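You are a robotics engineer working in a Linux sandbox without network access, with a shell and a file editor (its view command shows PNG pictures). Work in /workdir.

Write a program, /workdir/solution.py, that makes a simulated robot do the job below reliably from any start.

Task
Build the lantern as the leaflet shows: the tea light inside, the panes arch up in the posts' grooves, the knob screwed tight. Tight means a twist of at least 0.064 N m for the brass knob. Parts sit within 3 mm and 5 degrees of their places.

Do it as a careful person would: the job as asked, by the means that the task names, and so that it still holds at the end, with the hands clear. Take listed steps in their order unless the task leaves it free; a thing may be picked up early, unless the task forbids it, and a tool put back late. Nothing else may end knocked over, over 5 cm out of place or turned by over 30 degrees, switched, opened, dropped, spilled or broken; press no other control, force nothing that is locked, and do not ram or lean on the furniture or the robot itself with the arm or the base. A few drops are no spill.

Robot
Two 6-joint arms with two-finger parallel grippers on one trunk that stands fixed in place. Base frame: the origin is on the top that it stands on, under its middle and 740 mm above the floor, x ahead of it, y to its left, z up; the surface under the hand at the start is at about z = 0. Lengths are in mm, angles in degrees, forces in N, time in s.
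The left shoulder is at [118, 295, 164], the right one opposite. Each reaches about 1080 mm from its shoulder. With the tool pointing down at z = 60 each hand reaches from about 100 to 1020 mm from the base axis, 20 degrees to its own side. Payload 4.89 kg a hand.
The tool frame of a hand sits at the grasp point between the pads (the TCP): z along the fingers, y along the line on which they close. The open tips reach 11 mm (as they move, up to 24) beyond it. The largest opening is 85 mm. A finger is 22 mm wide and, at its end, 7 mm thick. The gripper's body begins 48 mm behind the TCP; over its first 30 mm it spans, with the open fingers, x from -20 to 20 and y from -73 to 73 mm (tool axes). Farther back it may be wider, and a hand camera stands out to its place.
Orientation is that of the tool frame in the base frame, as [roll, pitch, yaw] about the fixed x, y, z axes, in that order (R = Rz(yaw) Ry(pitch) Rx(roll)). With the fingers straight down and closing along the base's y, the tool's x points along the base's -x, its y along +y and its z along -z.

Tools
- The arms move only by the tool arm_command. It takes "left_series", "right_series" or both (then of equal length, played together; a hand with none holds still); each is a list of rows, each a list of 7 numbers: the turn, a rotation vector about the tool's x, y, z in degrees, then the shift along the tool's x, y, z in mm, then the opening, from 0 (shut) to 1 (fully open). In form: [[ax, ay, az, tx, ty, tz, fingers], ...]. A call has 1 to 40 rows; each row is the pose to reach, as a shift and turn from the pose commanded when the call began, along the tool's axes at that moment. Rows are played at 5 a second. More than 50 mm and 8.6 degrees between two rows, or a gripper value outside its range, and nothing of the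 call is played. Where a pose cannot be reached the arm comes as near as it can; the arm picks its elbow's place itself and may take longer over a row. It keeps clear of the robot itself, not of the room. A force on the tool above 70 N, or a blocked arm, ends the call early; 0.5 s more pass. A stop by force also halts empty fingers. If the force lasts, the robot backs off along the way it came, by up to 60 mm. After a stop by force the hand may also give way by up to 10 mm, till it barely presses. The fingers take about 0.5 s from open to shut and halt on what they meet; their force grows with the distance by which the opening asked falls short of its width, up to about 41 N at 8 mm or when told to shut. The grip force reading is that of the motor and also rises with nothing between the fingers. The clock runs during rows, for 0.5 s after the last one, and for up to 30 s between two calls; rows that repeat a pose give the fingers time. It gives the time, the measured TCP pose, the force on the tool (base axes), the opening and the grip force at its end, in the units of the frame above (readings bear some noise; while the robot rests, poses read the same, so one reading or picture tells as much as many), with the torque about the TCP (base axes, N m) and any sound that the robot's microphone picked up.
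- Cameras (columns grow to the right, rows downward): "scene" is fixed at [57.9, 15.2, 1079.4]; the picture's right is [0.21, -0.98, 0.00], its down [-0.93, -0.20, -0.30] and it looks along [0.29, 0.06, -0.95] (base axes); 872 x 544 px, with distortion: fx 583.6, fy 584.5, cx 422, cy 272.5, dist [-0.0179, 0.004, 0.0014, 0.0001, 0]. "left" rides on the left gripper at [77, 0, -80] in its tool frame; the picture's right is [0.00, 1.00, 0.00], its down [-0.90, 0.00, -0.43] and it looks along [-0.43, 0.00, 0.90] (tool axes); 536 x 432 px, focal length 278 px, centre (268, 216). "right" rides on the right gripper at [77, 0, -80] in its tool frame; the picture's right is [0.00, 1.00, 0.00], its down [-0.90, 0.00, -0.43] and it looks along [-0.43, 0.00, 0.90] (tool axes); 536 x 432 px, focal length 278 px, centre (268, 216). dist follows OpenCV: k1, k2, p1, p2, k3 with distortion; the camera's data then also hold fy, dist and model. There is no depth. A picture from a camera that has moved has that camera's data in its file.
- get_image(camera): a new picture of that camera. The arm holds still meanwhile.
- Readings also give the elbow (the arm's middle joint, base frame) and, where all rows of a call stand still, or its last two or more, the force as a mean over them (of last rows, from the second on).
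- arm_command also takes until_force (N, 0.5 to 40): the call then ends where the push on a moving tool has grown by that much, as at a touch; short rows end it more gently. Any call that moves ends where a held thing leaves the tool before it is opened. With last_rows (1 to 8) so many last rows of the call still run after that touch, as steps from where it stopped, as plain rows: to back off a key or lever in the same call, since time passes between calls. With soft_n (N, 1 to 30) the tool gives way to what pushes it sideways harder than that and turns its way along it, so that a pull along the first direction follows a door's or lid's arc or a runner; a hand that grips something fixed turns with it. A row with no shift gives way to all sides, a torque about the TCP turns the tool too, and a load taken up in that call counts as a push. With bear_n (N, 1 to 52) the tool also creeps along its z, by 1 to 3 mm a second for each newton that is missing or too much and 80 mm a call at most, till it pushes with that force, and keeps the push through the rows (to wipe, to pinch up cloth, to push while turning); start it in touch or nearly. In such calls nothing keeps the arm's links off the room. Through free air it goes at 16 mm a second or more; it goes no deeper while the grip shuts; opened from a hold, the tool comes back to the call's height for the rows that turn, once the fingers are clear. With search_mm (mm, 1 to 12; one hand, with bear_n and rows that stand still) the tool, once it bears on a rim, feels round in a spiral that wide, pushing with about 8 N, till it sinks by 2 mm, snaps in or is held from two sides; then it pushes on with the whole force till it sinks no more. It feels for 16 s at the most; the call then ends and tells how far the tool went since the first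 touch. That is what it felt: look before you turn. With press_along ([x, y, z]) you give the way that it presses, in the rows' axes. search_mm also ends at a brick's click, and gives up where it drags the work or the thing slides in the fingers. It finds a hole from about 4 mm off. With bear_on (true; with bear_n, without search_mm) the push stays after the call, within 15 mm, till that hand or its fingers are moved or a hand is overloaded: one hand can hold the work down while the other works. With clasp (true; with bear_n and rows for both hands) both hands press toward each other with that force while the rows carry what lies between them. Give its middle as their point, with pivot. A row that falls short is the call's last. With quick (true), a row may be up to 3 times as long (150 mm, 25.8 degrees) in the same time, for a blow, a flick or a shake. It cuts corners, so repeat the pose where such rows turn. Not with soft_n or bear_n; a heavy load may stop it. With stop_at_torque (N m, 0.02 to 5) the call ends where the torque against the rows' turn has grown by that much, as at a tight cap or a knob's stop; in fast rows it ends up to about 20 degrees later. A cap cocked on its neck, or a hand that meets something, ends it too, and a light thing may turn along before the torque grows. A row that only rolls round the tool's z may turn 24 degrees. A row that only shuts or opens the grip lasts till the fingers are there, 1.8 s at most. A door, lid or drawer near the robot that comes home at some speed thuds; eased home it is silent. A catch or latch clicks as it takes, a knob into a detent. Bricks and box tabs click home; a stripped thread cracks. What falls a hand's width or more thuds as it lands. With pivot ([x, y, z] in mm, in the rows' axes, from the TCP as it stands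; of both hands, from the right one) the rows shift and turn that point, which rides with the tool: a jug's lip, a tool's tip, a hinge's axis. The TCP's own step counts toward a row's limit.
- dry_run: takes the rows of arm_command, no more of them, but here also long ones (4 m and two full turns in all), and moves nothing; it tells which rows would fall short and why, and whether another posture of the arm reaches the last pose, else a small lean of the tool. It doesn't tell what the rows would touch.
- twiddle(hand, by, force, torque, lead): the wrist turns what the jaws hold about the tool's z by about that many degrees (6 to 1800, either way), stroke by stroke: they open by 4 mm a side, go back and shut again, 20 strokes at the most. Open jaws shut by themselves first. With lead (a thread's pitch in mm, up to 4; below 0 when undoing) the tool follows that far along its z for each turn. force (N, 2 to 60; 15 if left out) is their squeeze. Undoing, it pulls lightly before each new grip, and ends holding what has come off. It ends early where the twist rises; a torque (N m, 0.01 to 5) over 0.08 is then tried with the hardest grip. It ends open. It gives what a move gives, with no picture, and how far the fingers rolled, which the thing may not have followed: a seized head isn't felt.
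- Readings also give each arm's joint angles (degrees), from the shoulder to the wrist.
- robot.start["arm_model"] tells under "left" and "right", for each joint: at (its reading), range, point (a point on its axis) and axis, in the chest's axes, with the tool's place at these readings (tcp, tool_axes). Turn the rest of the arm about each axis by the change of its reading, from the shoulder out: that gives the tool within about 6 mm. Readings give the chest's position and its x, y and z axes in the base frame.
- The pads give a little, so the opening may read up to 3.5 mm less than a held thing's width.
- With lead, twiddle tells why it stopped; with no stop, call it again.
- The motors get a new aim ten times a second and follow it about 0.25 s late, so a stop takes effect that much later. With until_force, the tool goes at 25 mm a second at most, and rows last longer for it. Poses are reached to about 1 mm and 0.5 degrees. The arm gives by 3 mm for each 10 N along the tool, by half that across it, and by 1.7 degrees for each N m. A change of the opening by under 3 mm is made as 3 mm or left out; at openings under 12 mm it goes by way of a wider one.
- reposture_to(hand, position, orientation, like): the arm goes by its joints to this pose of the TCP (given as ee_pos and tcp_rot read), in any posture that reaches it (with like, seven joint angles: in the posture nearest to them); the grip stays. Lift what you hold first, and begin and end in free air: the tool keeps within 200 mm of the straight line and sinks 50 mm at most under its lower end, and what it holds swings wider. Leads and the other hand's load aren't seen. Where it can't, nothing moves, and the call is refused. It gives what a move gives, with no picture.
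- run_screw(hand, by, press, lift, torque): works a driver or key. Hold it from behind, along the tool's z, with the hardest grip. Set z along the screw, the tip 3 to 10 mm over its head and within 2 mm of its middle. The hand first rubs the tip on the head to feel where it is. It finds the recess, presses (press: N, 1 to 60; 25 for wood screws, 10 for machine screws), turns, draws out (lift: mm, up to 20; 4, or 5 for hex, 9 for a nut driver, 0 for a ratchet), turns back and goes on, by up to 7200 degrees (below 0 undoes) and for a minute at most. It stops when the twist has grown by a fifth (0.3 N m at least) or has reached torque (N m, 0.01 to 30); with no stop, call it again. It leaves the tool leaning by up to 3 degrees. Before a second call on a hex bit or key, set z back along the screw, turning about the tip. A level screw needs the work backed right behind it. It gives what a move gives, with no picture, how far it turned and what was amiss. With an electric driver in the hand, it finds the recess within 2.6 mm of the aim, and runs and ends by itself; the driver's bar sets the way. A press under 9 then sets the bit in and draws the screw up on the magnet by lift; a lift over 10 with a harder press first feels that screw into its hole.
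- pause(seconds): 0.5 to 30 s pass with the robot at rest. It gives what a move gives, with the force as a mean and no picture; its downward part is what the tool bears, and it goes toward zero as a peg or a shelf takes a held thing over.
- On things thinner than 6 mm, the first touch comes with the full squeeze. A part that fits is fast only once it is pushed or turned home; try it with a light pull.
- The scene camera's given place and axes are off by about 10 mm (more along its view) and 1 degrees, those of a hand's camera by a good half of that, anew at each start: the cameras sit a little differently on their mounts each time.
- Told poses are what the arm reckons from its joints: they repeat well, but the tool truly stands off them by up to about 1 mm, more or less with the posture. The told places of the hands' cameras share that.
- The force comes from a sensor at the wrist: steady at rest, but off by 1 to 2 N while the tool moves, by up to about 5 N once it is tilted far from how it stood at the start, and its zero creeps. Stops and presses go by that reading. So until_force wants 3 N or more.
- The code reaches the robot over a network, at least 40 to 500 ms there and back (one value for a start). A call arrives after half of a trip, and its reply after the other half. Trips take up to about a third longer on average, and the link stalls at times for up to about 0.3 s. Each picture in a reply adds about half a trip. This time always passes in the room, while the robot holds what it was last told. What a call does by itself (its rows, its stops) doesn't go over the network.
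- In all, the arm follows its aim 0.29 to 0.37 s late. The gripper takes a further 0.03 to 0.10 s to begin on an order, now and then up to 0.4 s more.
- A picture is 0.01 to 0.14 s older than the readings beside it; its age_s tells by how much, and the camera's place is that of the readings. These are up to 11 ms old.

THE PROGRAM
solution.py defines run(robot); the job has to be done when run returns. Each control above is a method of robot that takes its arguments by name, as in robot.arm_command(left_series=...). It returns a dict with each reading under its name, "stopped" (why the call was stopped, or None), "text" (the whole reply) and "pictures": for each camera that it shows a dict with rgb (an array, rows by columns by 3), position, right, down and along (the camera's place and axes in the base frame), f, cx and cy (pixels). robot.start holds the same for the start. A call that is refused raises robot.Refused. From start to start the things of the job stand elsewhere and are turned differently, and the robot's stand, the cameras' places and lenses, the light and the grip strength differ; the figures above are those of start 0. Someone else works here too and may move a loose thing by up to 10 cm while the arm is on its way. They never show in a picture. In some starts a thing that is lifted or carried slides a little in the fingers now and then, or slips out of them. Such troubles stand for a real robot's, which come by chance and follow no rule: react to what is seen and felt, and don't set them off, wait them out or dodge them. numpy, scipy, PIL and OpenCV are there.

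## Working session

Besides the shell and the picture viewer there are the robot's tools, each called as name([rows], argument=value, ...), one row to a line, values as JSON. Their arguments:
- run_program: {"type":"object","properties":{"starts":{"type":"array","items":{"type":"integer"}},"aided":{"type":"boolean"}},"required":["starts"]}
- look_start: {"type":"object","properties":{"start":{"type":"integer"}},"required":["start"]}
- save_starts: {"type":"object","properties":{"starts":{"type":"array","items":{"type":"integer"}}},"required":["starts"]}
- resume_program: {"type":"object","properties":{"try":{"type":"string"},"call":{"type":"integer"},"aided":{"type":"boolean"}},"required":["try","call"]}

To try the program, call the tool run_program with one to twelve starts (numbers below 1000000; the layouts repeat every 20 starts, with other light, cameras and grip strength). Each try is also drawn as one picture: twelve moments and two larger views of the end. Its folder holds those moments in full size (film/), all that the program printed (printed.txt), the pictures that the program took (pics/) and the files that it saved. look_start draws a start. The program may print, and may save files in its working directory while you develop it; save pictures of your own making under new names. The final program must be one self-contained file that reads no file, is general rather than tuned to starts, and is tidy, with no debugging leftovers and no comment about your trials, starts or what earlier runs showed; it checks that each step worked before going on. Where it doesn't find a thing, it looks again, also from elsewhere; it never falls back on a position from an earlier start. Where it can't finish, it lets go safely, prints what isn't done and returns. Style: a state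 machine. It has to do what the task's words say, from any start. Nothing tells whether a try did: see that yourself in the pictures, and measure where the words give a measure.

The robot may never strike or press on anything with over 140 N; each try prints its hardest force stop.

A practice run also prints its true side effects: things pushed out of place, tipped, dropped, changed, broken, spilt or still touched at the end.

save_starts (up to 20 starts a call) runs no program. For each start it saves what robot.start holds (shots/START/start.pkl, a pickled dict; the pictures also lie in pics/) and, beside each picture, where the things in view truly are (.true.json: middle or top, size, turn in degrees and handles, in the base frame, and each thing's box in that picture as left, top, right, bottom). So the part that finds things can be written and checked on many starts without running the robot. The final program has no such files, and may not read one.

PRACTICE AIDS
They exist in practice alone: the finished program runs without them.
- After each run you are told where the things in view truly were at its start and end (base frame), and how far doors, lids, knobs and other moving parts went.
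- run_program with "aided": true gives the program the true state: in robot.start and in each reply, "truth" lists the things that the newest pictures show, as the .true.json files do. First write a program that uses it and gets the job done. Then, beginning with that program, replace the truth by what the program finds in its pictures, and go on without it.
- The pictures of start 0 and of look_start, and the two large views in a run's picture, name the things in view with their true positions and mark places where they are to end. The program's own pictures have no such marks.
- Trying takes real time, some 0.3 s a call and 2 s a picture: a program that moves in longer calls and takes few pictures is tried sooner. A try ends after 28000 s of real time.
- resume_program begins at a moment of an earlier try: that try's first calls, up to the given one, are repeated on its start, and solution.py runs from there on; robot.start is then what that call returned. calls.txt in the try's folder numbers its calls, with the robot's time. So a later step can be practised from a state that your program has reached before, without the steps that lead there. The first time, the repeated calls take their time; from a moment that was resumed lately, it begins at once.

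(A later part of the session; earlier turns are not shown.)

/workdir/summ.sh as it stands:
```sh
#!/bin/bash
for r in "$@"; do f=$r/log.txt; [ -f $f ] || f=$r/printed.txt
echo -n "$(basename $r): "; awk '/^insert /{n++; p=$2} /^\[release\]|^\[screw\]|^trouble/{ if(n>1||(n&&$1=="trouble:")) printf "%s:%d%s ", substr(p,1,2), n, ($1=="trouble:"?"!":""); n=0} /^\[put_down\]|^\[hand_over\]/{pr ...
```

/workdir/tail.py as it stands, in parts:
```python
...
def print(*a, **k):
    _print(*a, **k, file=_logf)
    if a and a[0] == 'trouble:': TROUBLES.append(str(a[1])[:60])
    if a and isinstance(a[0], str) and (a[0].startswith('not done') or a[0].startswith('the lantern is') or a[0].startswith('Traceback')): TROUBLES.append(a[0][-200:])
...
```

run_program(starts=[22,25,26,27,36,39,20,21,23,24,28,29])

```text
start 22: the program ran to its end; ended at 934 s after 442 calls; force stops 0; side effects: none; picture: runs/020_start22/film.png
truly, at the start (base frame, mm): brass candle holder middle [282.0, 286.0, 19.0], turned -133.0 degrees; battery tea light middle [219.0, -27.0, 32.0], turned -49.0 degrees; grooved post middle [375.0, 255.0, 69.0], turned -90.0 degrees; grooved post middle [445.0, 255.0, 69.0], turned 0.0 degrees; grooved post middle [375.0, 185.0, 69.0], turned 0.0 degrees; grooved post middle [445.0, 185.0, 69.0], turned -180.0 degrees; stamped acetate pane middle [448.0, -160.0, 61.0], turned -90.0 degrees; stamped acetate pane middle [378.0, -160.0, 61.0], turned -90.0 degrees; stamped acetate pane middle [448.0, -270.0, 61.0], turned -90.0 degrees; stamped acetate pane middle [378.0, -270.0, 61.0], turned -90.0 degrees; square lantern frame middle [295.0, -140.0, 16.0], turned -90.0 degrees; lantern roof middle [292.0, -272.0, 38.0], turned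 -90.0 degrees; brass knob middle [236.0, 139.0, 22.0], turned -168.0 degrees; lantern leaflet middle [638.0, -56.0, 133.0], turned -89.0 degrees; lantern foot middle [385.0, 5.0, 19.0], turned -90.0 degrees; lantern board middle [375.0, 5.0, 14.0], turned -90.0 degrees
truly, at the end (base frame, mm): brass candle holder middle [385.0, 5.0, 32.0], turned -103.0 degrees; battery tea light middle [385.0, 5.0, 52.0], turned -17.0 degrees; grooved post middle [425.0, -35.0, 74.0], turned -91.0 degrees; grooved post middle [345.0, 45.0, 74.0], turned 89.0 degrees; grooved post middle [345.0, -35.0, 74.0], turned 179.0 degrees; stamped acetate pane middle [345.0, 6.0, 81.0], turned 89.0 degrees; stamped acetate pane middle [385.0, -35.0, 81.0], turned 179.0 degrees; square lantern frame middle [385.0, 5.0, 132.0], turned 88.0 degrees; lantern roof middle [385.0, 5.0, 161.0], turned -3.0 degrees; brass knob middle [385.0, 5.0, 193.0], turned -164.0 degrees
0 troubles; ['the lantern is built']

start 25: the program ran to its end; ended at 925 s after 473 calls; force stops 0; side effects: none; picture: runs/020_start25/film.png
truly, at the start (base frame, mm): brass candle holder middle [501.0, 272.0, 19.0], turned 145.0 degrees; battery tea light middle [194.0, 297.0, 19.0], turned 84.0 degrees; grooved post middle [375.0, 255.0, 69.0], turned -90.0 degrees; grooved post middle [445.0, 255.0, 69.0], turned 0.0 degrees; grooved post middle [375.0, 185.0, 69.0], turned 0.0 degrees; grooved post middle [445.0, 185.0, 69.0], turned 180.0 degrees; stamped acetate pane middle [448.0, -160.0, 61.0], turned -90.0 degrees; stamped acetate pane middle [378.0, -160.0, 61.0], turned -90.0 degrees; stamped acetate pane middle [448.0, -270.0, 61.0], turned -90.0 degrees; stamped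 acetate pane middle [378.0, -270.0, 61.0], turned -90.0 degrees; square lantern frame middle [214.0, 68.0, 14.0], turned 7.0 degrees; lantern roof middle [273.0, -181.0, 38.0], turned -101.0 degrees; brass knob middle [210.0, -70.0, 13.0], turned -115.0 degrees; lantern leaflet middle [637.0, -2.0, 133.0], turned -91.0 degrees; lantern foot middle [385.0, 5.0, 19.0], turned -90.0 degrees; lantern board middle [375.0, 5.0, 14.0], turned -90.0 degrees
truly, at the end (base frame, mm): brass candle holder middle [385.0, 5.0, 32.0], turned 115.0 degrees; battery tea light middle [385.0, 4.0, 52.0], turned -168.0 degrees; grooved post middle [425.0, -35.0, 74.0], turned -90.0 degrees; grooved post middle [345.0, 45.0, 74.0], turned 89.0 degrees; grooved post middle [345.0, -35.0, 74.0], turned 180.0 degrees; grooved post middle [425.0, 45.0, 74.0], turned -1.0 degrees; stamped acetate pane middle [345.0, 5.0, 81.0], turned 89.0 degrees; stamped acetate pane middle [386.0, 45.0, 81.0], turned -1.0 degrees; stamped acetate pane middle [425.0, 4.0, 81.0], turned 89.0 degrees; stamped acetate pane middle [384.0, -35.0, 81.0], turned 179.0 degrees; square lantern frame middle [385.0, 5.0, 132.0], turned -2.0 degrees; lantern roof middle [385.0, 5.0, 161.0], turned -93.0 degrees; brass knob middle [385.0, 5.0, 193.0], turned 95.0 degrees
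0 troubles; ['the lantern is built']

start 26: the program ran to its end; ended at 1026 s after 521 calls; force stops 0; side effects: none; picture: runs/020_start26/film.png
truly, at the start (base frame, mm): brass candle holder middle [151.0, 187.0, 19.0], turned -69.0 degrees; battery tea light middle [185.0, -4.0, 36.0], turned -66.0 degrees; grooved post middle [275.0, 155.0, 69.0], turned -90.0 degrees; grooved post middle [345.0, 155.0, 69.0], turned 0.0 degrees; grooved post middle [275.0, 85.0, 69.0], turned 0.0 degrees; grooved post middle [345.0, 85.0, 69.0], turned -180.0 degrees; stamped acetate pane middle [348.0, -260.0, 61.0], turned -90.0 degrees; stamped acetate pane middle [283.0, -260.0, 61.0], turned -90.0 degrees; stamped acetate pane middle [351.0, -370.0, 61.0], turned -90.0 degrees; stamped acetate pane middle [281.0, -370.0, 61.0], turned -90.0 degrees; square lantern frame middle [196.0, -240.0, 16.0], turned -90.0 degrees; lantern roof middle [193.0, -372.0, 38.0], turned -90.0 degrees; brass knob middle [165.0, -151.0, 22.0], turned -45.0 degrees; lantern leaflet middle [532.0, -82.0, 133.0], turned -90.0 degrees; lantern foot middle [286.0, -95.0, 19.0], turned -90.0 degrees; lantern board middle [276.0, -95.0, 14.0], turned -90.0 degrees
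truly, at the end (base frame, mm): brass candle holder middle [286.0, -94.0, 32.0], turned -129.0 degrees; battery tea light middle [286.0, -94.0, 52.0], turned 115.0 degrees; grooved post middle [325.0, -135.0, 74.0], turned -91.0 degrees; grooved post middle [246.0, -55.0, 74.0], turned 89.0 degrees; grooved post middle [246.0, -134.0, 74.0], turned 179.0 degrees; grooved post middle [326.0, -55.0, 74.0], turned 0.0 degrees; stamped acetate pane middle [246.0, -94.0, 81.0], turned 89.0 degrees; stamped acetate pane middle [286.0, -55.0, 81.0], turned -1.0 degrees; stamped acetate pane middle [326.0, -95.0, 81.0], turned 89.0 degrees; stamped acetate pane middle [285.0, -134.0, 81.0], turned -1.0 degrees; square lantern frame middle [286.0, -95.0, 132.0], turned 88.0 degrees; lantern roof middle [286.0, -95.0, 161.0], turned 177.0 degrees; brass knob middle [286.0, -95.0, 193.0], turned -30.0 degrees
1 troubles; ['the lantern is built']

start 27: the program ran to its end; ended at 853 s after 445 calls; force stops 0; side effects: none; picture: runs/020_start27/film.png
truly, at the start (base frame, mm): brass candle holder middle [168.0, 200.0, 15.0], turned -171.0 degrees; battery tea light middle [279.0, 107.0, 36.0], turned 104.0 degrees; grooved post middle [325.0, 255.0, 69.0], turned -90.0 degrees; grooved post middle [395.0, 255.0, 69.0], turned 0.0 degrees; grooved post middle [325.0, 185.0, 69.0], turned 0.0 degrees; grooved post middle [395.0, 185.0, 69.0], turned 180.0 degrees; stamped acetate pane middle [398.0, -160.0, 61.0], turned -90.0 degrees; stamped acetate pane middle [328.0, -160.0, 61.0], turned -90.0 degrees; stamped acetate pane middle [398.0, -270.0, 61.0], turned -90.0 degrees; stamped acetate pane middle [328.0, -270.0, 61.0], turned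 -90.0 degrees; square lantern frame middle [157.0, -17.0, 14.0], turned 127.0 degrees; lantern roof middle [226.0, -227.0, 38.0], turned 38.0 degrees; brass knob middle [194.0, 147.0, 22.0], turned -15.0 degrees; lantern leaflet middle [586.0, -39.0, 133.0], turned -89.0 degrees; lantern foot middle [335.0, 5.0, 19.0], turned -90.0 degrees; lantern board middle [325.0, 5.0, 14.0], turned -90.0 degrees
truly, at the end (base frame, mm): brass candle holder middle [335.0, 5.0, 32.0], turned -22.0 degrees; battery tea light middle [335.0, 5.0, 52.0], turned 14.0 degrees; grooved post middle [375.0, -35.0, 74.0], turned -91.0 degrees; grooved post middle [295.0, 45.0, 74.0], turned 89.0 degrees; grooved post middle [295.0, -35.0, 74.0], turned 180.0 degrees; stamped acetate pane middle [295.0, 5.0, 81.0], turned 89.0 degrees; stamped acetate pane middle [334.0, -35.0, 81.0], turned 179.0 degrees; square lantern frame middle [335.0, 5.0, 132.0], turned -2.0 degrees; lantern roof middle [335.0, 5.0, 161.0], turned 87.0 degrees; brass knob middle [335.0, 5.0, 193.0], turned -14.0 degrees
0 troubles; ['the lantern is built']

start 36: the program ran to its end; ended at 976 s after 470 calls; force stops 0; side effects: none; picture: runs/020_start36/film.png
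truly, at the start (base frame, mm): brass candle holder middle [264.0, 197.0, 19.0], turned 158.0 degrees; battery tea light middle [194.0, -36.0, 19.0], turned -85.0 degrees; grooved post middle [375.0, 205.0, 69.0], turned -90.0 degrees; grooved post middle [445.0, 205.0, 69.0], turned 0.0 degrees; grooved post middle [375.0, 135.0, 69.0], turned 0.0 degrees; grooved post middle [445.0, 135.0, 69.0], turned 180.0 degrees; stamped acetate pane middle [448.0, -210.0, 61.0], turned -90.0 degrees; stamped acetate pane middle [378.0, -210.0, 61.0], turned -90.0 degrees; stamped acetate pane middle [448.0, -320.0, 61.0], turned -90.0 degrees; stamped acetate pane middle [378.0, -320.0, 61.0], turned -90.0 degrees; square lantern frame middle [295.0, -190.0, 16.0], turned -90.0 degrees; lantern roof middle [292.0, -322.0, 38.0], turned -90.0 degrees; brass knob middle [453.0, 245.0, 22.0], turned 65.0 degrees; lantern leaflet middle [638.0, -60.0, 133.0], turned -90.0 degrees; lantern foot middle [385.0, -45.0, 19.0], turned -90.0 degrees; lantern board middle [375.0, -45.0, 14.0], turned -90.0 degrees
truly, at the end (base frame, mm): brass candle holder middle [386.0, -45.0, 32.0], turned -142.0 degrees; battery tea light middle [386.0, -45.0, 52.0], turned -18.0 degrees; grooved post middle [425.0, -85.0, 74.0], turned -91.0 degrees; grooved post middle [345.0, -5.0, 74.0], turned 89.0 degrees; grooved post middle [345.0, -85.0, 74.0], turned 179.0 degrees; stamped acetate pane middle [345.0, -44.0, 81.0], turned 89.0 degrees; stamped acetate pane middle [385.0, -85.0, 81.0], turned -1.0 degrees; square lantern frame middle [385.0, -45.0, 132.0], turned -91.0 degrees; lantern roof middle [385.0, -45.0, 161.0], turned -2.0 degrees; brass knob middle [385.0, -45.0, 193.0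], turned -54.0 degrees
0 troubles; ['the lantern is built']

start 39: the program ran to its end; ended at 890 s after 464 calls; force stops 0; side effects: none; picture: runs/020_start39/film.png
truly, at the start (base frame, mm): brass candle holder middle [309.0, 331.0, 19.0], turned 142.0 degrees; battery tea light middle [193.0, 277.0, 19.0], turned 85.0 degrees; grooved post middle [375.0, 305.0, 69.0], turned -90.0 degrees; grooved post middle [445.0, 305.0, 69.0], turned 0.0 degrees; grooved post middle [375.0, 235.0, 69.0], turned 0.0 degrees; grooved post middle [445.0, 235.0, 69.0], turned 180.0 degrees; stamped acetate pane middle [448.0, -110.0, 61.0], turned -90.0 degrees; stamped acetate pane middle [378.0, -110.0, 61.0], turned -90.0 degrees; stamped acetate pane middle [448.0, -220.0, 61.0], turned -90.0 degrees; stamped acetate pane middle [378.0, -220.0, 61.0], turned -90.0 degrees; square lantern frame middle [239.0, 54.0, 16.0], turned -30.0 degrees; lantern roof middle [307.0, -115.0, 38.0], turned 78.0 degrees; brass knob middle [240.0, 188.0, 22.0], turned 8.0 degrees; lantern leaflet middle [640.0, 55.0, 133.0], turned -90.0 degrees; lantern foot middle [385.0, 55.0, 19.0], turned -90.0 degrees; lantern board middle [375.0, 55.0, 14.0], turned -90.0 degrees
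truly, at the end (base frame, mm): brass candle holder middle [386.0, 55.0, 32.0], turned 172.0 degrees; battery tea light middle [386.0, 55.0, 52.0], turned -59.0 degrees; grooved post middle [425.0, 15.0, 74.0], turned -91.0 degrees; grooved post middle [345.0, 95.0, 74.0], turned 89.0 degrees; grooved post middle [345.0, 15.0, 74.0], turned 180.0 degrees; stamped acetate pane middle [345.0, 55.0, 81.0], turned 89.0 degrees; stamped acetate pane middle [385.0, 15.0, 81.0], turned -1.0 degrees; square lantern frame middle [385.0, 54.0, 132.0], turned 180.0 degrees; lantern roof middle [385.0, 54.0, 161.0], turned 89.0 degrees; brass knob middle [385.0, 54.0, 193.0], turned 9.0 degrees
0 troubles; ['the lantern is built']

start 20: the program ran to its end; ended at 1029 s after 485 calls; force stops 0; side effects: none; picture: runs/020_start20/film.png
truly, at the start (base frame, mm): brass candle holder middle [219.0, 208.0, 15.0], turned 39.0 degrees; battery tea light middle [300.0, 185.0, 36.0], turned -15.0 degrees; grooved post middle [375.0, 305.0, 69.0], turned -90.0 degrees; grooved post middle [445.0, 305.0, 69.0], turned 0.0 degrees; grooved post middle [375.0, 235.0, 69.0], turned 0.0 degrees; grooved post middle [445.0, 235.0, 69.0], turned 180.0 degrees; stamped acetate pane middle [448.0, -110.0, 61.0], turned -90.0 degrees; stamped acetate pane middle [378.0, -110.0, 61.0], turned -90.0 degrees; stamped acetate pane middle [448.0, -220.0, 61.0], turned -90.0 degrees; stamped acetate pane middle [378.0, -220.0, 61.0], turned -90.0 degrees; square lantern frame middle [295.0, -90.0, 16.0], turned -90.0 degrees; lantern roof middle [239.0, 48.0, 38.0], turned -22.0 degrees; brass knob middle [217.0, 331.0, 13.0], turned 105.0 degrees; lantern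 leaflet middle [637.0, -14.0, 133.0], turned -92.0 degrees; lantern foot middle [385.0, 55.0, 19.0], turned -90.0 degrees; lantern board middle [375.0, 55.0, 14.0], turned -90.0 degrees
truly, at the end (base frame, mm): brass candle holder middle [385.0, 55.0, 32.0], turned -166.0 degrees; battery tea light middle [385.0, 56.0, 52.0], turned 74.0 degrees; grooved post middle [425.0, 15.0, 74.0], turned -91.0 degrees; grooved post middle [346.0, 95.0, 74.0], turned 89.0 degrees; grooved post middle [345.0, 16.0, 74.0], turned 179.0 degrees; stamped acetate pane middle [345.0, 56.0, 81.0], turned 90.0 degrees; stamped acetate pane middle [385.0, 15.0, 81.0], turned 179.0 degrees; square lantern frame middle [386.0, 56.0, 132.0], turned -2.0 degrees; lantern roof middle [386.0, 56.0, 161.0], turned -3.0 degrees; brass knob middle [386.0, 56.0, 193.0], turned -39.0 degrees
1 troubles; ['the lantern is built']

start 21: the program ran to its end; ended at 879 s after 464 calls; force stops 0; side effects: none; picture: runs/020_start21/film.png
truly, at the start (base frame, mm): brass candle holder middle [289.0, 258.0, 19.0], turned 63.0 degrees; battery tea light middle [286.0, 22.0, 36.0], turned 119.0 degrees; grooved post middle [375.0, 305.0, 69.0], turned -90.0 degrees; grooved post middle [445.0, 305.0, 69.0], turned 0.0 degrees; grooved post middle [375.0, 235.0, 69.0], turned 0.0 degrees; grooved post middle [445.0, 235.0, 69.0], turned 180.0 degrees; stamped acetate pane middle [448.0, -110.0, 61.0], turned -90.0 degrees; stamped acetate pane middle [378.0, -110.0, 61.0], turned -90.0 degrees; stamped acetate pane middle [448.0, -220.0, 61.0], turned -90.0 degrees; stamped acetate pane middle [378.0, -220.0, 61.0], turned -90.0 degrees; square lantern frame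 middle [295.0, -90.0, 16.0], turned -90.0 degrees; lantern roof middle [291.0, -231.0, 38.0], turned 14.0 degrees; brass knob middle [220.0, 289.0, 13.0], turned 1.0 degrees; lantern leaflet middle [635.0, 59.0, 133.0], turned -91.0 degrees; lantern foot middle [385.0, 55.0, 19.0], turned -90.0 degrees; lantern board middle [375.0, 55.0, 14.0], turned -90.0 degrees
truly, at the end (base frame, mm): brass candle holder middle [386.0, 55.0, 32.0], turned 3.0 degrees; battery tea light middle [386.0, 55.0, 52.0], turned 59.0 degrees; grooved post middle [425.0, 15.0, 74.0], turned -91.0 degrees; grooved post middle [345.0, 95.0, 74.0], turned 89.0 degrees; grooved post middle [345.0, 15.0, 74.0], turned 179.0 degrees; grooved post middle [425.0, 95.0, 74.0], turned 0.0 degrees; stamped acetate pane middle [345.0, 56.0, 81.0], turned -91.0 degrees; stamped acetate pane middle [386.0, 95.0, 81.0], turned -1.0 degrees; stamped acetate pane middle [425.0, 55.0, 81.0], turned 89.0 degrees; stamped acetate pane middle [385.0, 15.0, 81.0], turned 179.0 degrees; square lantern frame middle [385.0, 55.0, 132.0], turned -91.0 degrees; lantern roof middle [385.0, 55.0, 161.0], turned -92.0 degrees; brass knob middle [385.0, 55.0, 193.0], turned -113.0 degrees
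0 troubles; ['the lantern is built']

start 23: the program ran to its end; ended at 668 s after 359 calls; force stops 0; side effects: none; picture: runs/020_start23/film.png
truly, at the start (base frame, mm): brass candle holder middle [274.0, -49.0, 19.0], turned -144.0 degrees; battery tea light middle [208.0, 153.0, 27.0], turned -142.0 degrees; grooved post middle [375.0, 155.0, 69.0], turned -90.0 degrees; grooved post middle [445.0, 155.0, 69.0], turned 0.0 degrees; grooved post middle [375.0, 85.0, 69.0], turned 0.0 degrees; grooved post middle [445.0, 85.0, 69.0], turned 180.0 degrees; stamped acetate pane middle [448.0, -260.0, 61.0], turned -90.0 degrees; stamped acetate pane middle [378.0, -260.0, 61.0], turned -90.0 degrees; stamped acetate pane middle [448.0, -370.0, 61.0], turned -90.0 degrees; stamped acetate pane middle [378.0, -370.0, 61.0], turned -90.0 degrees; square lantern frame middle [281.0, -244.0, 16.0], turned -174.0 degrees; lantern roof middle [292.0, -372.0, 38.0], turned -90.0 degrees; brass knob middle [264.0, 46.0, 22.0], turned -77.0 degrees; lantern leaflet middle [644.0, -97.0, 133.0], turned -91.0 degrees; lantern foot middle [385.0, -95.0, 19.0], turned -90.0 degrees; lantern board middle [375.0, -95.0, 14.0], turned -90.0 degrees
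truly, at the end (base frame, mm): brass candle holder middle [385.0, -95.0, 32.0], turned 127.0 degrees; battery tea light middle [386.0, -96.0, 52.0], turned 99.0 degrees; grooved post middle [425.0, -135.0, 74.0], turned -90.0 degrees; grooved post middle [324.0, 34.0, 17.0], turned 0.0 degrees; grooved post middle [345.0, -135.0, 74.0], turned -180.0 degrees; grooved post middle [494.0, 20.0, 17.0], turned -59.0 degrees; stamped acetate pane middle [448.0, -260.0, 61.0], turned -90.0 degrees; stamped acetate pane middle [376.0, -45.0, 39.0], turned -1.0 degrees; stamped acetate pane middle [448.0, -370.0, 61.0], turned -90.0 degrees; stamped acetate pane middle [378.0, -370.0, 61.0], turned -90.0 degrees; square lantern frame middle [281.0, -244.0, 16.0], turned -174.0 degrees; lantern roof middle [292.0, -372.0, 38.0], turned -90.0 degrees; brass knob middle [264.0, 46.0, 22.0], turned -77.0 degrees
4 troubles; ['not done: pane, pane, pane, pane, frame, roof, knob']

start 24: the program ran to its end; ended at 888 s after 492 calls; force stops 0; side effects: none; picture: runs/020_start24/film.png
truly, at the start (base frame, mm): brass candle holder middle [205.0, 3.0, 10.0], turned 115.0 degrees; battery tea light middle [242.0, -88.0, 36.0], turned -134.0 degrees; grooved post middle [375.0, 105.0, 69.0], turned -90.0 degrees; grooved post middle [445.0, 105.0, 69.0], turned 0.0 degrees; grooved post middle [375.0, 35.0, 69.0], turned 0.0 degrees; grooved post middle [445.0, 35.0, 69.0], turned 180.0 degrees; stamped acetate pane middle [448.0, -310.0, 61.0], turned -90.0 degrees; stamped acetate pane middle [378.0, -310.0, 61.0], turned -90.0 degrees; stamped acetate pane middle [448.0, -420.0, 61.0], turned -90.0 degrees; stamped acetate pane middle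 [378.0, -420.0, 61.0], turned -90.0 degrees; square lantern frame middle [243.0, -208.0, 16.0], turned -165.0 degrees; lantern roof middle [305.0, -372.0, 38.0], turned -23.0 degrees; brass knob middle [271.0, 141.0, 22.0], turned -15.0 degrees; lantern leaflet middle [644.0, -248.0, 133.0], turned -90.0 degrees; lantern foot middle [385.0, -145.0, 19.0], turned -90.0 degrees; lantern board middle [375.0, -145.0, 14.0], turned -90.0 degrees
truly, at the end (base frame, mm): brass candle holder middle [385.0, -145.0, 32.0], turned -91.0 degrees; battery tea light middle [385.0, -144.0, 52.0], turned -14.0 degrees; grooved post middle [424.0, -185.0, 74.0], turned -91.0 degrees; grooved post middle [345.0, -105.0, 74.0], turned 90.0 degrees; grooved post middle [345.0, -184.0, 74.0], turned 180.0 degrees; stamped acetate pane middle [345.0, -144.0, 81.0], turned -91.0 degrees; stamped acetate pane middle [384.0, -185.0, 81.0], turned 179.0 degrees; square lantern frame middle [385.0, -145.0, 132.0], turned 178.0 degrees; lantern roof middle [385.0, -145.0, 161.0], turned -93.0 degrees; brass knob middle [385.0, -145.0, 193.0], turned -45.0 degrees
0 troubles; ['the lantern is built']

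start 28: the program ran to its end; ended at 1065 s after 542 calls; force stops 0; side effects: none; picture: runs/020_start28/film.png
truly, at the start (base frame, mm): brass candle holder middle [206.0, 310.0, 10.0], turned -157.0 degrees; battery tea light middle [259.0, 227.0, 36.0], turned -159.0 degrees; grooved post middle [375.0, 305.0, 69.0], turned -90.0 degrees; grooved post middle [445.0, 305.0, 69.0], turned 0.0 degrees; grooved post middle [375.0, 235.0, 69.0], turned 0.0 degrees; grooved post middle [445.0, 235.0, 69.0], turned 180.0 degrees; stamped acetate pane middle [448.0, -110.0, 61.0], turned -90.0 degrees; stamped acetate pane middle [378.0, -110.0, 61.0], turned -90.0 degrees; stamped acetate pane middle [448.0, -220.0, 61.0], turned -90.0 degrees; stamped acetate pane middle [378.0, -220.0, 61.0], turned -90.0 degrees; square lantern frame middle [237.0, -87.0, 16.0], turned 126.0 degrees; lantern roof middle [528.0, -222.0, 36.0], turned -2.0 degrees; brass knob middle [286.0, 94.0, 22.0], turned 33.0 degrees; lantern leaflet middle [641.0, 134.0, 133.0], turned -92.0 degrees; lantern foot middle [385.0, 55.0, 19.0], turned -90.0 degrees; lantern board middle [375.0, 55.0, 14.0], turned -90.0 degrees
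truly, at the end (base frame, mm): brass candle holder middle [385.0, 55.0, 32.0], turned -1.0 degrees; battery tea light middle [386.0, 54.0, 52.0], turned -99.0 degrees; grooved post middle [425.0, 15.0, 74.0], turned -91.0 degrees; grooved post middle [345.0, 95.0, 74.0], turned 89.0 degrees; grooved post middle [345.0, 15.0, 74.0], turned 179.0 degrees; stamped acetate pane middle [345.0, 56.0, 81.0], turned -91.0 degrees; stamped acetate pane middle [385.0, 15.0, 81.0], turned 179.0 degrees; square lantern frame middle [385.0, 55.0, 132.0], turned -2.0 degrees; lantern roof middle [385.0, 55.0, 161.0], turned -3.0 degrees; brass knob middle [385.0, 55.0, 193.0], turned -70.0 degrees
3 troubles; ['the lantern is built']

start 29: the program ran to its end; ended at 1023 s after 468 calls; force stops 0; side effects: none; picture: runs/020_start29/film.png
truly, at the start (base frame, mm): brass candle holder middle [178.0, 73.0, 17.0], turned 58.0 degrees; battery tea light middle [442.0, 282.0, 36.0], turned -176.0 degrees; grooved post middle [325.0, 255.0, 69.0], turned -90.0 degrees; grooved post middle [395.0, 255.0, 69.0], turned 0.0 degrees; grooved post middle [325.0, 185.0, 69.0], turned 0.0 degrees; grooved post middle [395.0, 185.0, 69.0], turned 180.0 degrees; stamped acetate pane middle [398.0, -160.0, 61.0], turned -90.0 degrees; stamped acetate pane middle [328.0, -160.0, 61.0], turned -90.0 degrees; stamped acetate pane middle [398.0, -270.0, 61.0], turned -90.0 degrees; stamped acetate pane middle [328.0, -270.0, 61.0], turned -90.0 degrees; square lantern frame middle [169.0, -53.0, 14.0], turned 106.0 degrees; lantern roof middle [242.0, -272.0, 38.0], turned -90.0 degrees; brass knob middle [211.0, 152.0, 22.0], turned 1.0 degrees; lantern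 leaflet middle [581.0, 27.0, 133.0], turned -89.0 degrees; lantern foot middle [335.0, 5.0, 19.0], turned -90.0 degrees; lantern board middle [325.0, 5.0, 14.0], turned -90.0 degrees
truly, at the end (base frame, mm): brass candle holder middle [336.0, 5.0, 32.0], turned -64.0 degrees; battery tea light middle [336.0, 5.0, 52.0], turned 65.0 degrees; grooved post middle [374.0, -35.0, 74.0], turned -91.0 degrees; grooved post middle [295.0, 45.0, 74.0], turned 89.0 degrees; grooved post middle [295.0, -35.0, 74.0], turned 179.0 degrees; stamped acetate pane middle [296.0, 5.0, 81.0], turned 89.0 degrees; stamped acetate pane middle [334.0, -35.0, 81.0], turned 179.0 degrees; square lantern frame middle [335.0, 5.0, 132.0], turned -92.0 degrees; lantern roof middle [335.0, 5.0, 161.0], turned 177.0 degrees; brass knob middle [335.0, 5.0, 193.0], turned -6.0 degrees
0 troubles; ['the lantern is built']
```

```bash
cd /workdir; ./summ.sh runs/020_*; grep -n "^\[" runs/020_start23/log.txt | tail -32 | cut -c1-100; grep -n -B12 -A25 "^trouble" runs/020_start23/log.txt | head -120 | cut -c1-220
```

```text
020_start20: po:2 po:5 put_(knob) 
      1 trouble: stopped in row 5 (left hand): the held thing left the tool; the commanded pose is now the measured one
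020_start21: po:2 put_(knob) 
020_start22: po:2 po:2 
020_start23: po:3 po:7 po:2 put_(pane) 
      1 trouble: the pane is not seen in its place
      1 trouble: no place to put the pane down
      1 trouble: the pane is not seen in its place
      1 trouble: the fingers met something on the way to the pane
020_start24: po:6 po:2 
020_start25: hand(tea) po:6 po:2 
020_start26: po:2 po:6 
      1 trouble: stopped in row 11 (left hand): the held thing left the tool; the commanded pose is now the measured one
020_start27: po:3 po:2 pa:2 
020_start28: po:2 po:3 put_(knob) put_(knob) 
      1 trouble: stopped in row 1 (left hand): the held thing left the tool; the commanded pose is now the measured one
      1 trouble: stopped in row 5 (right hand): the held thing left the tool; the commanded pose is now the measured one
      1 trouble: no place to put the knob down
020_start29: put_(candle) 
020_start36: put_(tea) po:3 
020_start39: hand(tea) po:4 po:2 
165:[find] call 253 t=427 pane left
167:[find_in_rack] call 253 t=427 pane left
170:[approach] call 258 t=437 pane right
171:[grasp] call 260 t=442 pane right
173:[carry] call 264 t=450 pane right
174:[insert] call 266 t=454 pane right
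186:[release] call 276 t=477 pane right
188:[verify] call 278 t=481 pane right
195:[recover] call 280 t=481 pane right
196:[find] call 282 t=485 pane right
198:[search] call 282 t=485 pane right
200:[examine] call 292 t=496 pane left
203:[approach] call 302 t=523 pane right
204:[grasp] call 305 t=539 pane right
205:[carry] call 309 t=546 pane right
206:[put_down] call 309 t=546 pane right
209:[recover] call 309 t=546 pane right
210:[carry] call 310 t=558 pane right
211:[insert] call 313 t=566 pane right
223:[release] call 323 t=589 pane right
225:[verify] call 325 t=593 pane right
232:[recover] call 327 t=593 pane right
233:[find] call 329 t=597 pane right
235:[search] call 329 t=597 pane right
237:[examine] call 334 t=602 pane right
240:[search] call 337 t=608 pane right
242:[examine] call 340 t=615 pane right
245:[approach] call 350 t=640 pane right
246:[grasp] call 352 t=652 pane right
248:[recover] call 354 t=657 pane right
249:[give_up] call 357 t=662 pane right
250:[finish] call 357 t=662 pane right
182-     fit seat_in pic 76 [ 0.48  0.15 -0.49  0.17  0.02 -0.75] sup 0.97/343 sd [0.26 0.12 0.22 0.07 0.14 0.31]
183-     fit check_hold pic 76 [-0.29 -0.05 -0.06 -0.    0.53  0.05] sup 0.89/390 sd [0.11 0.05 0.14 0.04 0.11 0.09]
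184-     fit check_hold pic 76 [-0.33 -0.05 -0.05 -0.    0.56  0.05] sup 0.90/390 sd [0.11 0.05 0.14 0.04 0.11 0.09]
185-insert pane [0 0] above 0.7 [0.2 0.6 1.2]
186-[release] call 276 t=477 pane right
187-   at [386.19 -54.64  81.68] lean 0.1 yaw -0.5 []
188-[verify] call 278 t=481 pane right
189-     fit seat_in pic 78 [ 0.4  -0.01  0.19 -0.02 -0.01 -0.07] sup 0.82/435 sd [0.05 0.07 0.21 0.1  0.09 0.06]
190-     fit seat_in pic 78 [-0.75  0.16 -0.49 -0.11  0.2   0.4 ] sup 0.97/302 sd [0.19 0.14 0.15 0.07 0.13 0.45]
191-     fit seat_in pic 78 [ 0.26  0.14 -0.63  0.06 -0.1  -0.31] sup 0.98/425 sd [0.09 0.11 0.18 0.07 0.05 0.28]
192-     fit verify pic 78 [ 4.24  0.12 -2.71 -0.17 -0.15 -0.1 ] sup 0.92/192 sd [0.15 1.15 0.15 0.64 0.13 0.15]
193-seated pane [ 4.24  0.12 -2.71 -0.17 -0.15 -0.1 ] 0.92 192 4.9 0.2
194:trouble: the pane is not seen in its place
195-[recover] call 280 t=481 pane right
196-[find] call 282 t=485 pane right
197-   at [390.27 -54.83  78.46] lean 0.3 yaw -0.4 []
198-[search] call 282 t=485 pane right
199-   at [391.32 -61.15  94.29] lean 0.0 yaw 0.0 []
200-[examine] call 292 t=496 pane left
201-   cpu 15.0
202-   at [391.36 -53.19  78.6 ] lean 2.6 yaw -1.4 []
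203-[approach] call 302 t=523 pane right
204-[grasp] call 305 t=539 pane right
205-[carry] call 309 t=546 pane right
206-[put_down] call 309 t=546 pane right
207-   cpu 8.9
208:trouble: no place to put the pane down
209-[recover] call 309 t=546 pane right
210-[carry] call 310 t=558 pane right
211-[insert] call 313 t=566 pane right
212-     fit seat_in pic 86 [0.25 0.11 0.16 0.01 0.01 0.04] sup 0.88/361 sd [0.19 0.12 0.42 0.09 0.1  0.11]
213-     fit seat_in pic 86 [ 1.22  0.08 -0.    0.18  0.85 -0.42] sup 0.32/378 sd [0.32 0.22 0.36 0.27 0.19 0.71]
214-     fit seat_in pic 86 [-0.18  0.05 -0.16  0.57 -0.19 -0.2 ] sup 0.25/171 sd [0.59 0.25 0.37 0.14 0.3  0.72]
215-     fit check_hold pic 86 [ 1.02 -0.04 -2.9  -0.03 -0.19  0.03] sup 0.58/382 sd [0.36 0.05 0.12 0.05 0.24 0.09]
216-     fit check_hold pic 86 [-3.76 -0.07 -3.1   0.   -1.18  0.07] sup 0.92/377 sd [0.1  0.06 0.12 0.04 0.11 0.09]
217-     fit seat_in pic 88 [ 0.43  0.34  0.1   0.   -0.    0.04] sup 0.91/375 sd [0.17 0.1  0.35 0.09 0.09 0.1 ]
218-     fit seat_in pic 88 [ 1.    0.34 -0.03 -0.34  0.91 -0.44] sup 0.27/354 sd [0.33 0.22 0.4  0.33 0.21 0.74]
219-     fit seat_in pic 88 [-0.64  0.08  0.17  1.38 -0.54 -0.91] sup 0.25/203 sd [0.51 0.27 0.32 0.16 0.27 0.71]
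220-     fit check_hold pic 88 [ 0.13 -0.04  0.35  0.01 -0.57  0.05] sup 0.91/386 sd [0.09 0.05 0.13 0.04 0.1  0.09]
221-     fit check_hold pic 88 [ 0.1  -0.04  0.45  0.02 -0.53  0.05] sup 0.95/386 sd [0.09 0.05 0.14 0.04 0.1  0.09]
222-insert pane [0 0] above 0.31 [0.  0.2 1.1]
223-[release] call 323 t=589 pane right
224-   at [383.36 -53.85  81.41] lean 0.2 yaw -1.8 []
225-[verify] call 325 t=593 pane right
226-     fit seat_in pic 90 [ 0.44 -0.09 -0.02 -0.01 -0.01  0.05] sup 0.66/436 sd [0.06 0.11 0.24 0.09 0.09 0.07]
227-     fit seat_in pic 90 [ 1.86  0.62  0.69  0.38  0.52 -0.27] sup 0.25/416 sd [0.31 0.23 0.2  0.15 0.18 0.66]
228-     fit seat_in pic 90 [ 0.27 -0.32 -0.07  0.02 -0.41 -0.  ] sup 0.21/375 sd [0.16 0.23 0.31 0.2  0.14 0.69]
229-     fit verify pic 90 [ 0.   -0.41  1.22  0.38  0.04  0.11] sup 0.12/143 sd [1.5  0.77 0.73 0.43 0.96 1.19]
230-seated pane [ 0.   -0.41  1.22  0.38  0.04  0.11] 0.12 143 1.4 0.4
231:trouble: the pane is not seen in its place
232-[recover] call 327 t=593 pane right
233-[find] call 329 t=597 pane right
234-   at [384.34 -55.32  82.19] lean 0.4 yaw -0.2 []
235-[search] call 329 t=597 pane right
236-   at [330.76 -52.18 169.63] lean 0.0 yaw 0.0 []
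237-[examine] call 334 t=602 pane right
238-   cpu 3.8
239-   at [371.22 -77.25  82.72] lean 161.0 yaw 0.5 []
240-[search] call 337 t=608 pane right
241-   at [380.67 -60.95  64.08] lean 0.0 yaw 0.0 []
242-[examine] call 340 t=615 pane right
243-   cpu 14.2
244-   at [376.49 -45.32  39.63] lean 54.9 yaw 179.6 []
245-[approach] call 350 t=640 pane right
246-[grasp] call 352 t=652 pane right
247:trouble: the fingers met something on the way to the pane
248-[recover] call 354 t=657 pane right
249-[give_up] call 357 t=662 pane right
250-[finish] call 357 t=662 pane right
251-not done: pane, pane, pane, pane, frame, roof, knob
252-calls 359 pictures 98 cpu 115 real 1051
```

View /workdir/runs/020_start23/film.png

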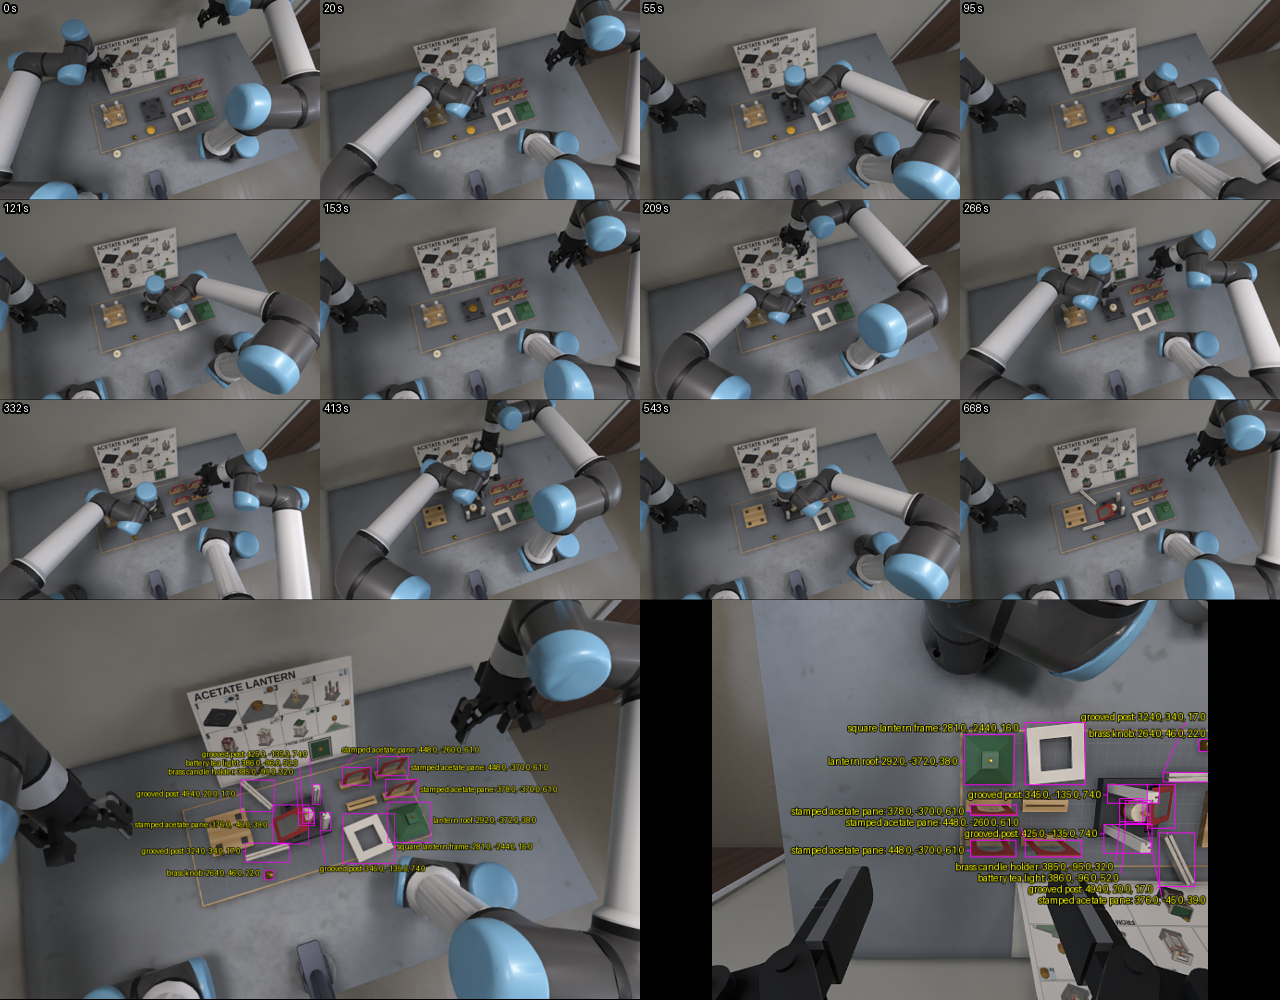

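```bash
cd /workdir; ls runs/020_start23/ | grep -E "f07[5-9]|f08[5-6]"; python3 - <<'EOF'
import cv2,glob,numpy as np
fs=sorted(glob.glob('runs/020_start23/f07[78]_verify*'))+sorted(glob.glob('runs/020_start23/f08[56]_seat_in*'))[1::2]
ims=[cv2.resize(cv2.imread(f),None,fx=.62,fy=.62,interpolation=cv2.INTER_AREA) for f in fs[:4]]
cv2.imwrite('v/a.png',np.vstack([np.hstack(ims[:2]),np.hstack(ims[2:4])])); print(fs)
EOF
cat src/c_fit.py | sed -n 95,246p
```

```text
f075_check_hold_61.jpg
f075_check_hold_62.jpg
f075_seat_in_59.jpg
f075_seat_in_60.jpg
f076_check_hold_61.jpg
f076_check_hold_62.jpg
f076_seat_in_59.jpg
f076_seat_in_60.jpg
f077_seat_in_63.jpg
f077_seat_in_64.jpg
f077_verify_65.jpg
f078_seat_in_63.jpg
f078_seat_in_64.jpg
f078_verify_65.jpg
f085_check_hold_68.jpg
f085_check_hold_69.jpg
f085_seat_in_66.jpg
f085_seat_in_67.jpg
f086_check_hold_68.jpg
f086_check_hold_69.jpg
f086_seat_in_66.jpg
f086_seat_in_67.jpg
['runs/020_start23/f077_verify_65.jpg', 'runs/020_start23/f078_verify_65.jpg', 'runs/020_start23/f085_seat_in_67.jpg', 'runs/020_start23/f086_seat_in_67.jpg']

    @property
    def pose(self):
        return self.frame @ twist(self.x) @ inv(self.frame) @ self.guess

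    @property
    def support(self):
        """The share of its visible edges that the pictures bear out."""
        return self.matched / max(self.seen, 1)

    def motion(self, points):
        """How points that ride with the pose move with each unknown."""
        axes = self.frame[:3, :3]
        arm = points - apply(self.frame, self.x[:3])
        turning = np.cross(axes.T[None], arm[:, None]) * np.pi / 180
        return np.concatenate([np.broadcast_to(axes.T, turning.shape), turning], 1)


def visible_edges(view, camera, body, others):
    """Edge points of a body (in its frame) that show clearly, with pixels and normals."""
    T = body.pose
    eye = camera[:3, 3]
    points, along, number = body.shape.edges(apply(inv(T), eye))
    to_camera = inv(camera) @ T
    local = apply(to_camera, points)
    uv = view.pixels(local)
    step = view.pixels(apply(to_camera, points + 0.5 * along)) - uv
    length = np.linalg.norm(step, axis=1)
    keep = view.inside(uv, 4) & (local[:, 2] > 30) & (length * local[:, 2] > 0.08 * view.focal[0])
    world = apply(T, points)
    for things, grow in (([(body.shape.solids, T)], -0.15), (view.covers, 1.0), (others, 0.3)):
        keep[keep] = ~hidden(things, eye, world[keep], grow)
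    step = step[keep] / length[keep, None]
    points, uv, number = points[keep], uv[keep], number[keep]
    normal = np.c_[-step[:, 1], step[:, 0]]
    clear = np.ones(len(uv), bool)
    if len(uv) > 1 and not body.shape.outlined:
        i, j = cKDTree(uv).query_pairs(6.0, output_type="ndarray").T
        apart = np.abs(((uv[i] - uv[j]) * normal[i]).sum(1))
        twin = ((number[i] != number[j]) & (np.abs((normal[i] * normal[j]).sum(1)) > 0.97)
                & (apart > 0.7) & (apart < 2.4))
        clear[j[twin]] = False
        if not body.shape.cones:
            clear[i[twin]] = False
    return points[clear], uv[clear], normal[clear]


def edge_offsets(view, uv, normal, reach):
    """Along each normal, the offset and strength of the likeliest edge within reach."""
    s = np.arange(-reach - 1.5, reach + 1.6, 0.5)
    along = np.c_[normal[:, 1], -normal[:, 0]]
    line = uv[:, None] + s[None, :, None] * normal[:, None]
    colour = sum(view.sample(line + k * along[:, None]) for k in (-1.0, 0.0, 1.0)) / 3
    change = colour[:, 2:] - colour[:, :-2]
    slope = np.linalg.norm(change, axis=2) / np.sqrt(3)
    noise = 0.9 + 0.012 * colour[:, 2:-2].mean(2)
    mid, before, after = slope[:, 1:-1], slope[:, :-2], slope[:, 2:]
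    peak = (mid >= before) & (mid > after) & (mid > noise)
    place = s[2:-2] + 0.25 * (before - after) / np.minimum(before - 2 * mid + after, -1e-6)
    merit = np.where(peak, (mid - 0.5 * noise).clip(0) ** 0.7 * np.exp(-0.5 * (s[2:-2] / (0.6 * reach)) ** 2), 0)
    best = (np.arange(len(uv)), merit.argmax(1))
    return np.where(peak[best], place[best], 0), np.where(peak[best], mid[best] / noise[best], 0)


def fit(views, bodies, others=(), reaches=(8, 5, 3, 2), cameras=None):
    """Move the bodies till their edges lie on those in the views.

    cameras gives for each view the loose corrections (in its own frame) of its camera."""
    cameras = cameras or [[] for _ in views]
    unknowns = list(dict.fromkeys(list(bodies) + [c for cs in cameras for c in cs]))
    column = {u: slice(6 * i, 6 * i + 6) for i, u in enumerate(unknowns)}
    prior = np.concatenate([u.sigma for u in unknowns]) ** -2.0

    def camera_of(k):
        T = views[k].camera
        for correction in cameras[k]:
            T = T @ correction.pose
        return T

    for reach in reaches:
        found = []
        for k, view in enumerate(views):
            for body in bodies:
                rest = list(others) + [(b.shape.solids, b.pose) for b in bodies if b is not body]
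                points, uv, normal = visible_edges(view, camera_of(k), body, rest)
                if len(points):
                    offset, strength = edge_offsets(view, uv, normal, reach)
                    found.append((k, body, points, uv + offset[:, None] * normal, normal, strength))
        for scale in np.maximum(reach * np.array([0.5, 0.35, 0.2, 0.15]), 0.35):
            matrix = np.diag(prior)
            vector = -prior * np.concatenate([u.x for u in unknowns])
            for body in bodies:
                body.seen = body.matched = 0
            for k, body, points, target, normal, strength in found:
                camera, world = camera_of(k), apply(body.pose, points)
                local = apply(inv(camera), world)
                miss = ((target - views[k].pixels(local)) * normal).sum(1)
                pull = normal * views[k].focal / local[:, 2:]
                pull = np.c_[pull, -(pull * local[:, :2]).sum(1) / local[:, 2]]
                rows = np.zeros((len(points), len(prior)))
                rows[:, column[body]] = np.einsum("nij,nj->ni", body.motion(world), pull @ camera[:3, :3].T)
                for correction in cameras[k]:
                    rows[:, column[correction]] = -np.einsum("nij,nj->ni", correction.motion(local), pull)
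                weight = (strength / 6).clip(0, 1) ** 2 / (1 + (miss / scale) ** 2) ** 2 / 0.5 ** 2
                matrix = matrix + rows.T @ (rows * weight[:, None])
                vector = vector + rows.T @ (weight * miss)
                body.seen += len(points)
                body.matched += int(((strength > 1.5) & (np.abs(miss) < 0.8)).sum())
            change = np.linalg.solve(matrix, vector)
            for u in unknowns:
                u.x = u.x + change[column[u]]
    spread = np.sqrt(np.diag(np.linalg.inv(matrix)))
    for u in unknowns:
        u.spread = spread[column[u]]


def edge_strength(view, uv, normal):
    """How clearly the picture has edges across these normals at these pixels, 0 to 1."""
    if "tensor" not in view.cache:
        soft = cv2.GaussianBlur(view.smooth, (0, 0), 0.8)
        level = 6 + 0.1 * soft.mean(2, keepdims=True)
        gx, gy = (cv2.Sobel(soft, cv2.CV_32F, *order, scale=0.25) / level for order in ((1, 0), (0, 1)))
        view.cache["tensor"] = np.dstack([(gx * gx).mean(2), 2 * (gx * gy).mean(2), (gy * gy).mean(2)])
    tensor = view.lookup(view.cache["tensor"], uv, 0.0)
    power = tensor[..., 0] * normal[:, 0] ** 2 + tensor[..., 1] * normal.prod(1) + tensor[..., 2] * normal[:, 1] ** 2
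    return np.tanh(np.sqrt(power.clip(0)) * 1.5)


def grid(*spans):
    """All twists with each of the six values within +-span in the given step."""
    return np.array(list(itertools.product(*[np.arange(-s, s + 1e-6, d) if s else [0] for s, d in spans])))


def moved_points(frame, twists, points):
    """World points after each of many twists about the axes of frame."""
    turned = np.einsum("kij,nj->kni", Rotation.from_rotvec(twists[:, 3:], degrees=True).as_matrix(),
                       apply(inv(frame), points))
    return apply(frame, turned + twists[:, None, :3])


def scan(views, body, twists, others=()):
    """Set a body to that twist of many which puts its edges on the strongest ones in the views."""
    merit = np.zeros(len(twists))
    for view in views:
        points, _, normal = visible_edges(view, view.camera, body, others)
        every = slice(None, None, len(points) // 150 + 1)
        world = apply(body.guess, points[every])
        for k in range(0, len(twists) if len(world) else 0, 2000):
            uv = view.project(moved_points(body.frame, twists[k:k + 2000], world))
            merit[k:k + 2000] += edge_strength(view, uv, normal[every]).sum(1)
    body.x = twists[np.argmax(merit - 1e-3 * np.abs(twists).sum(1))].astype(float)
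```

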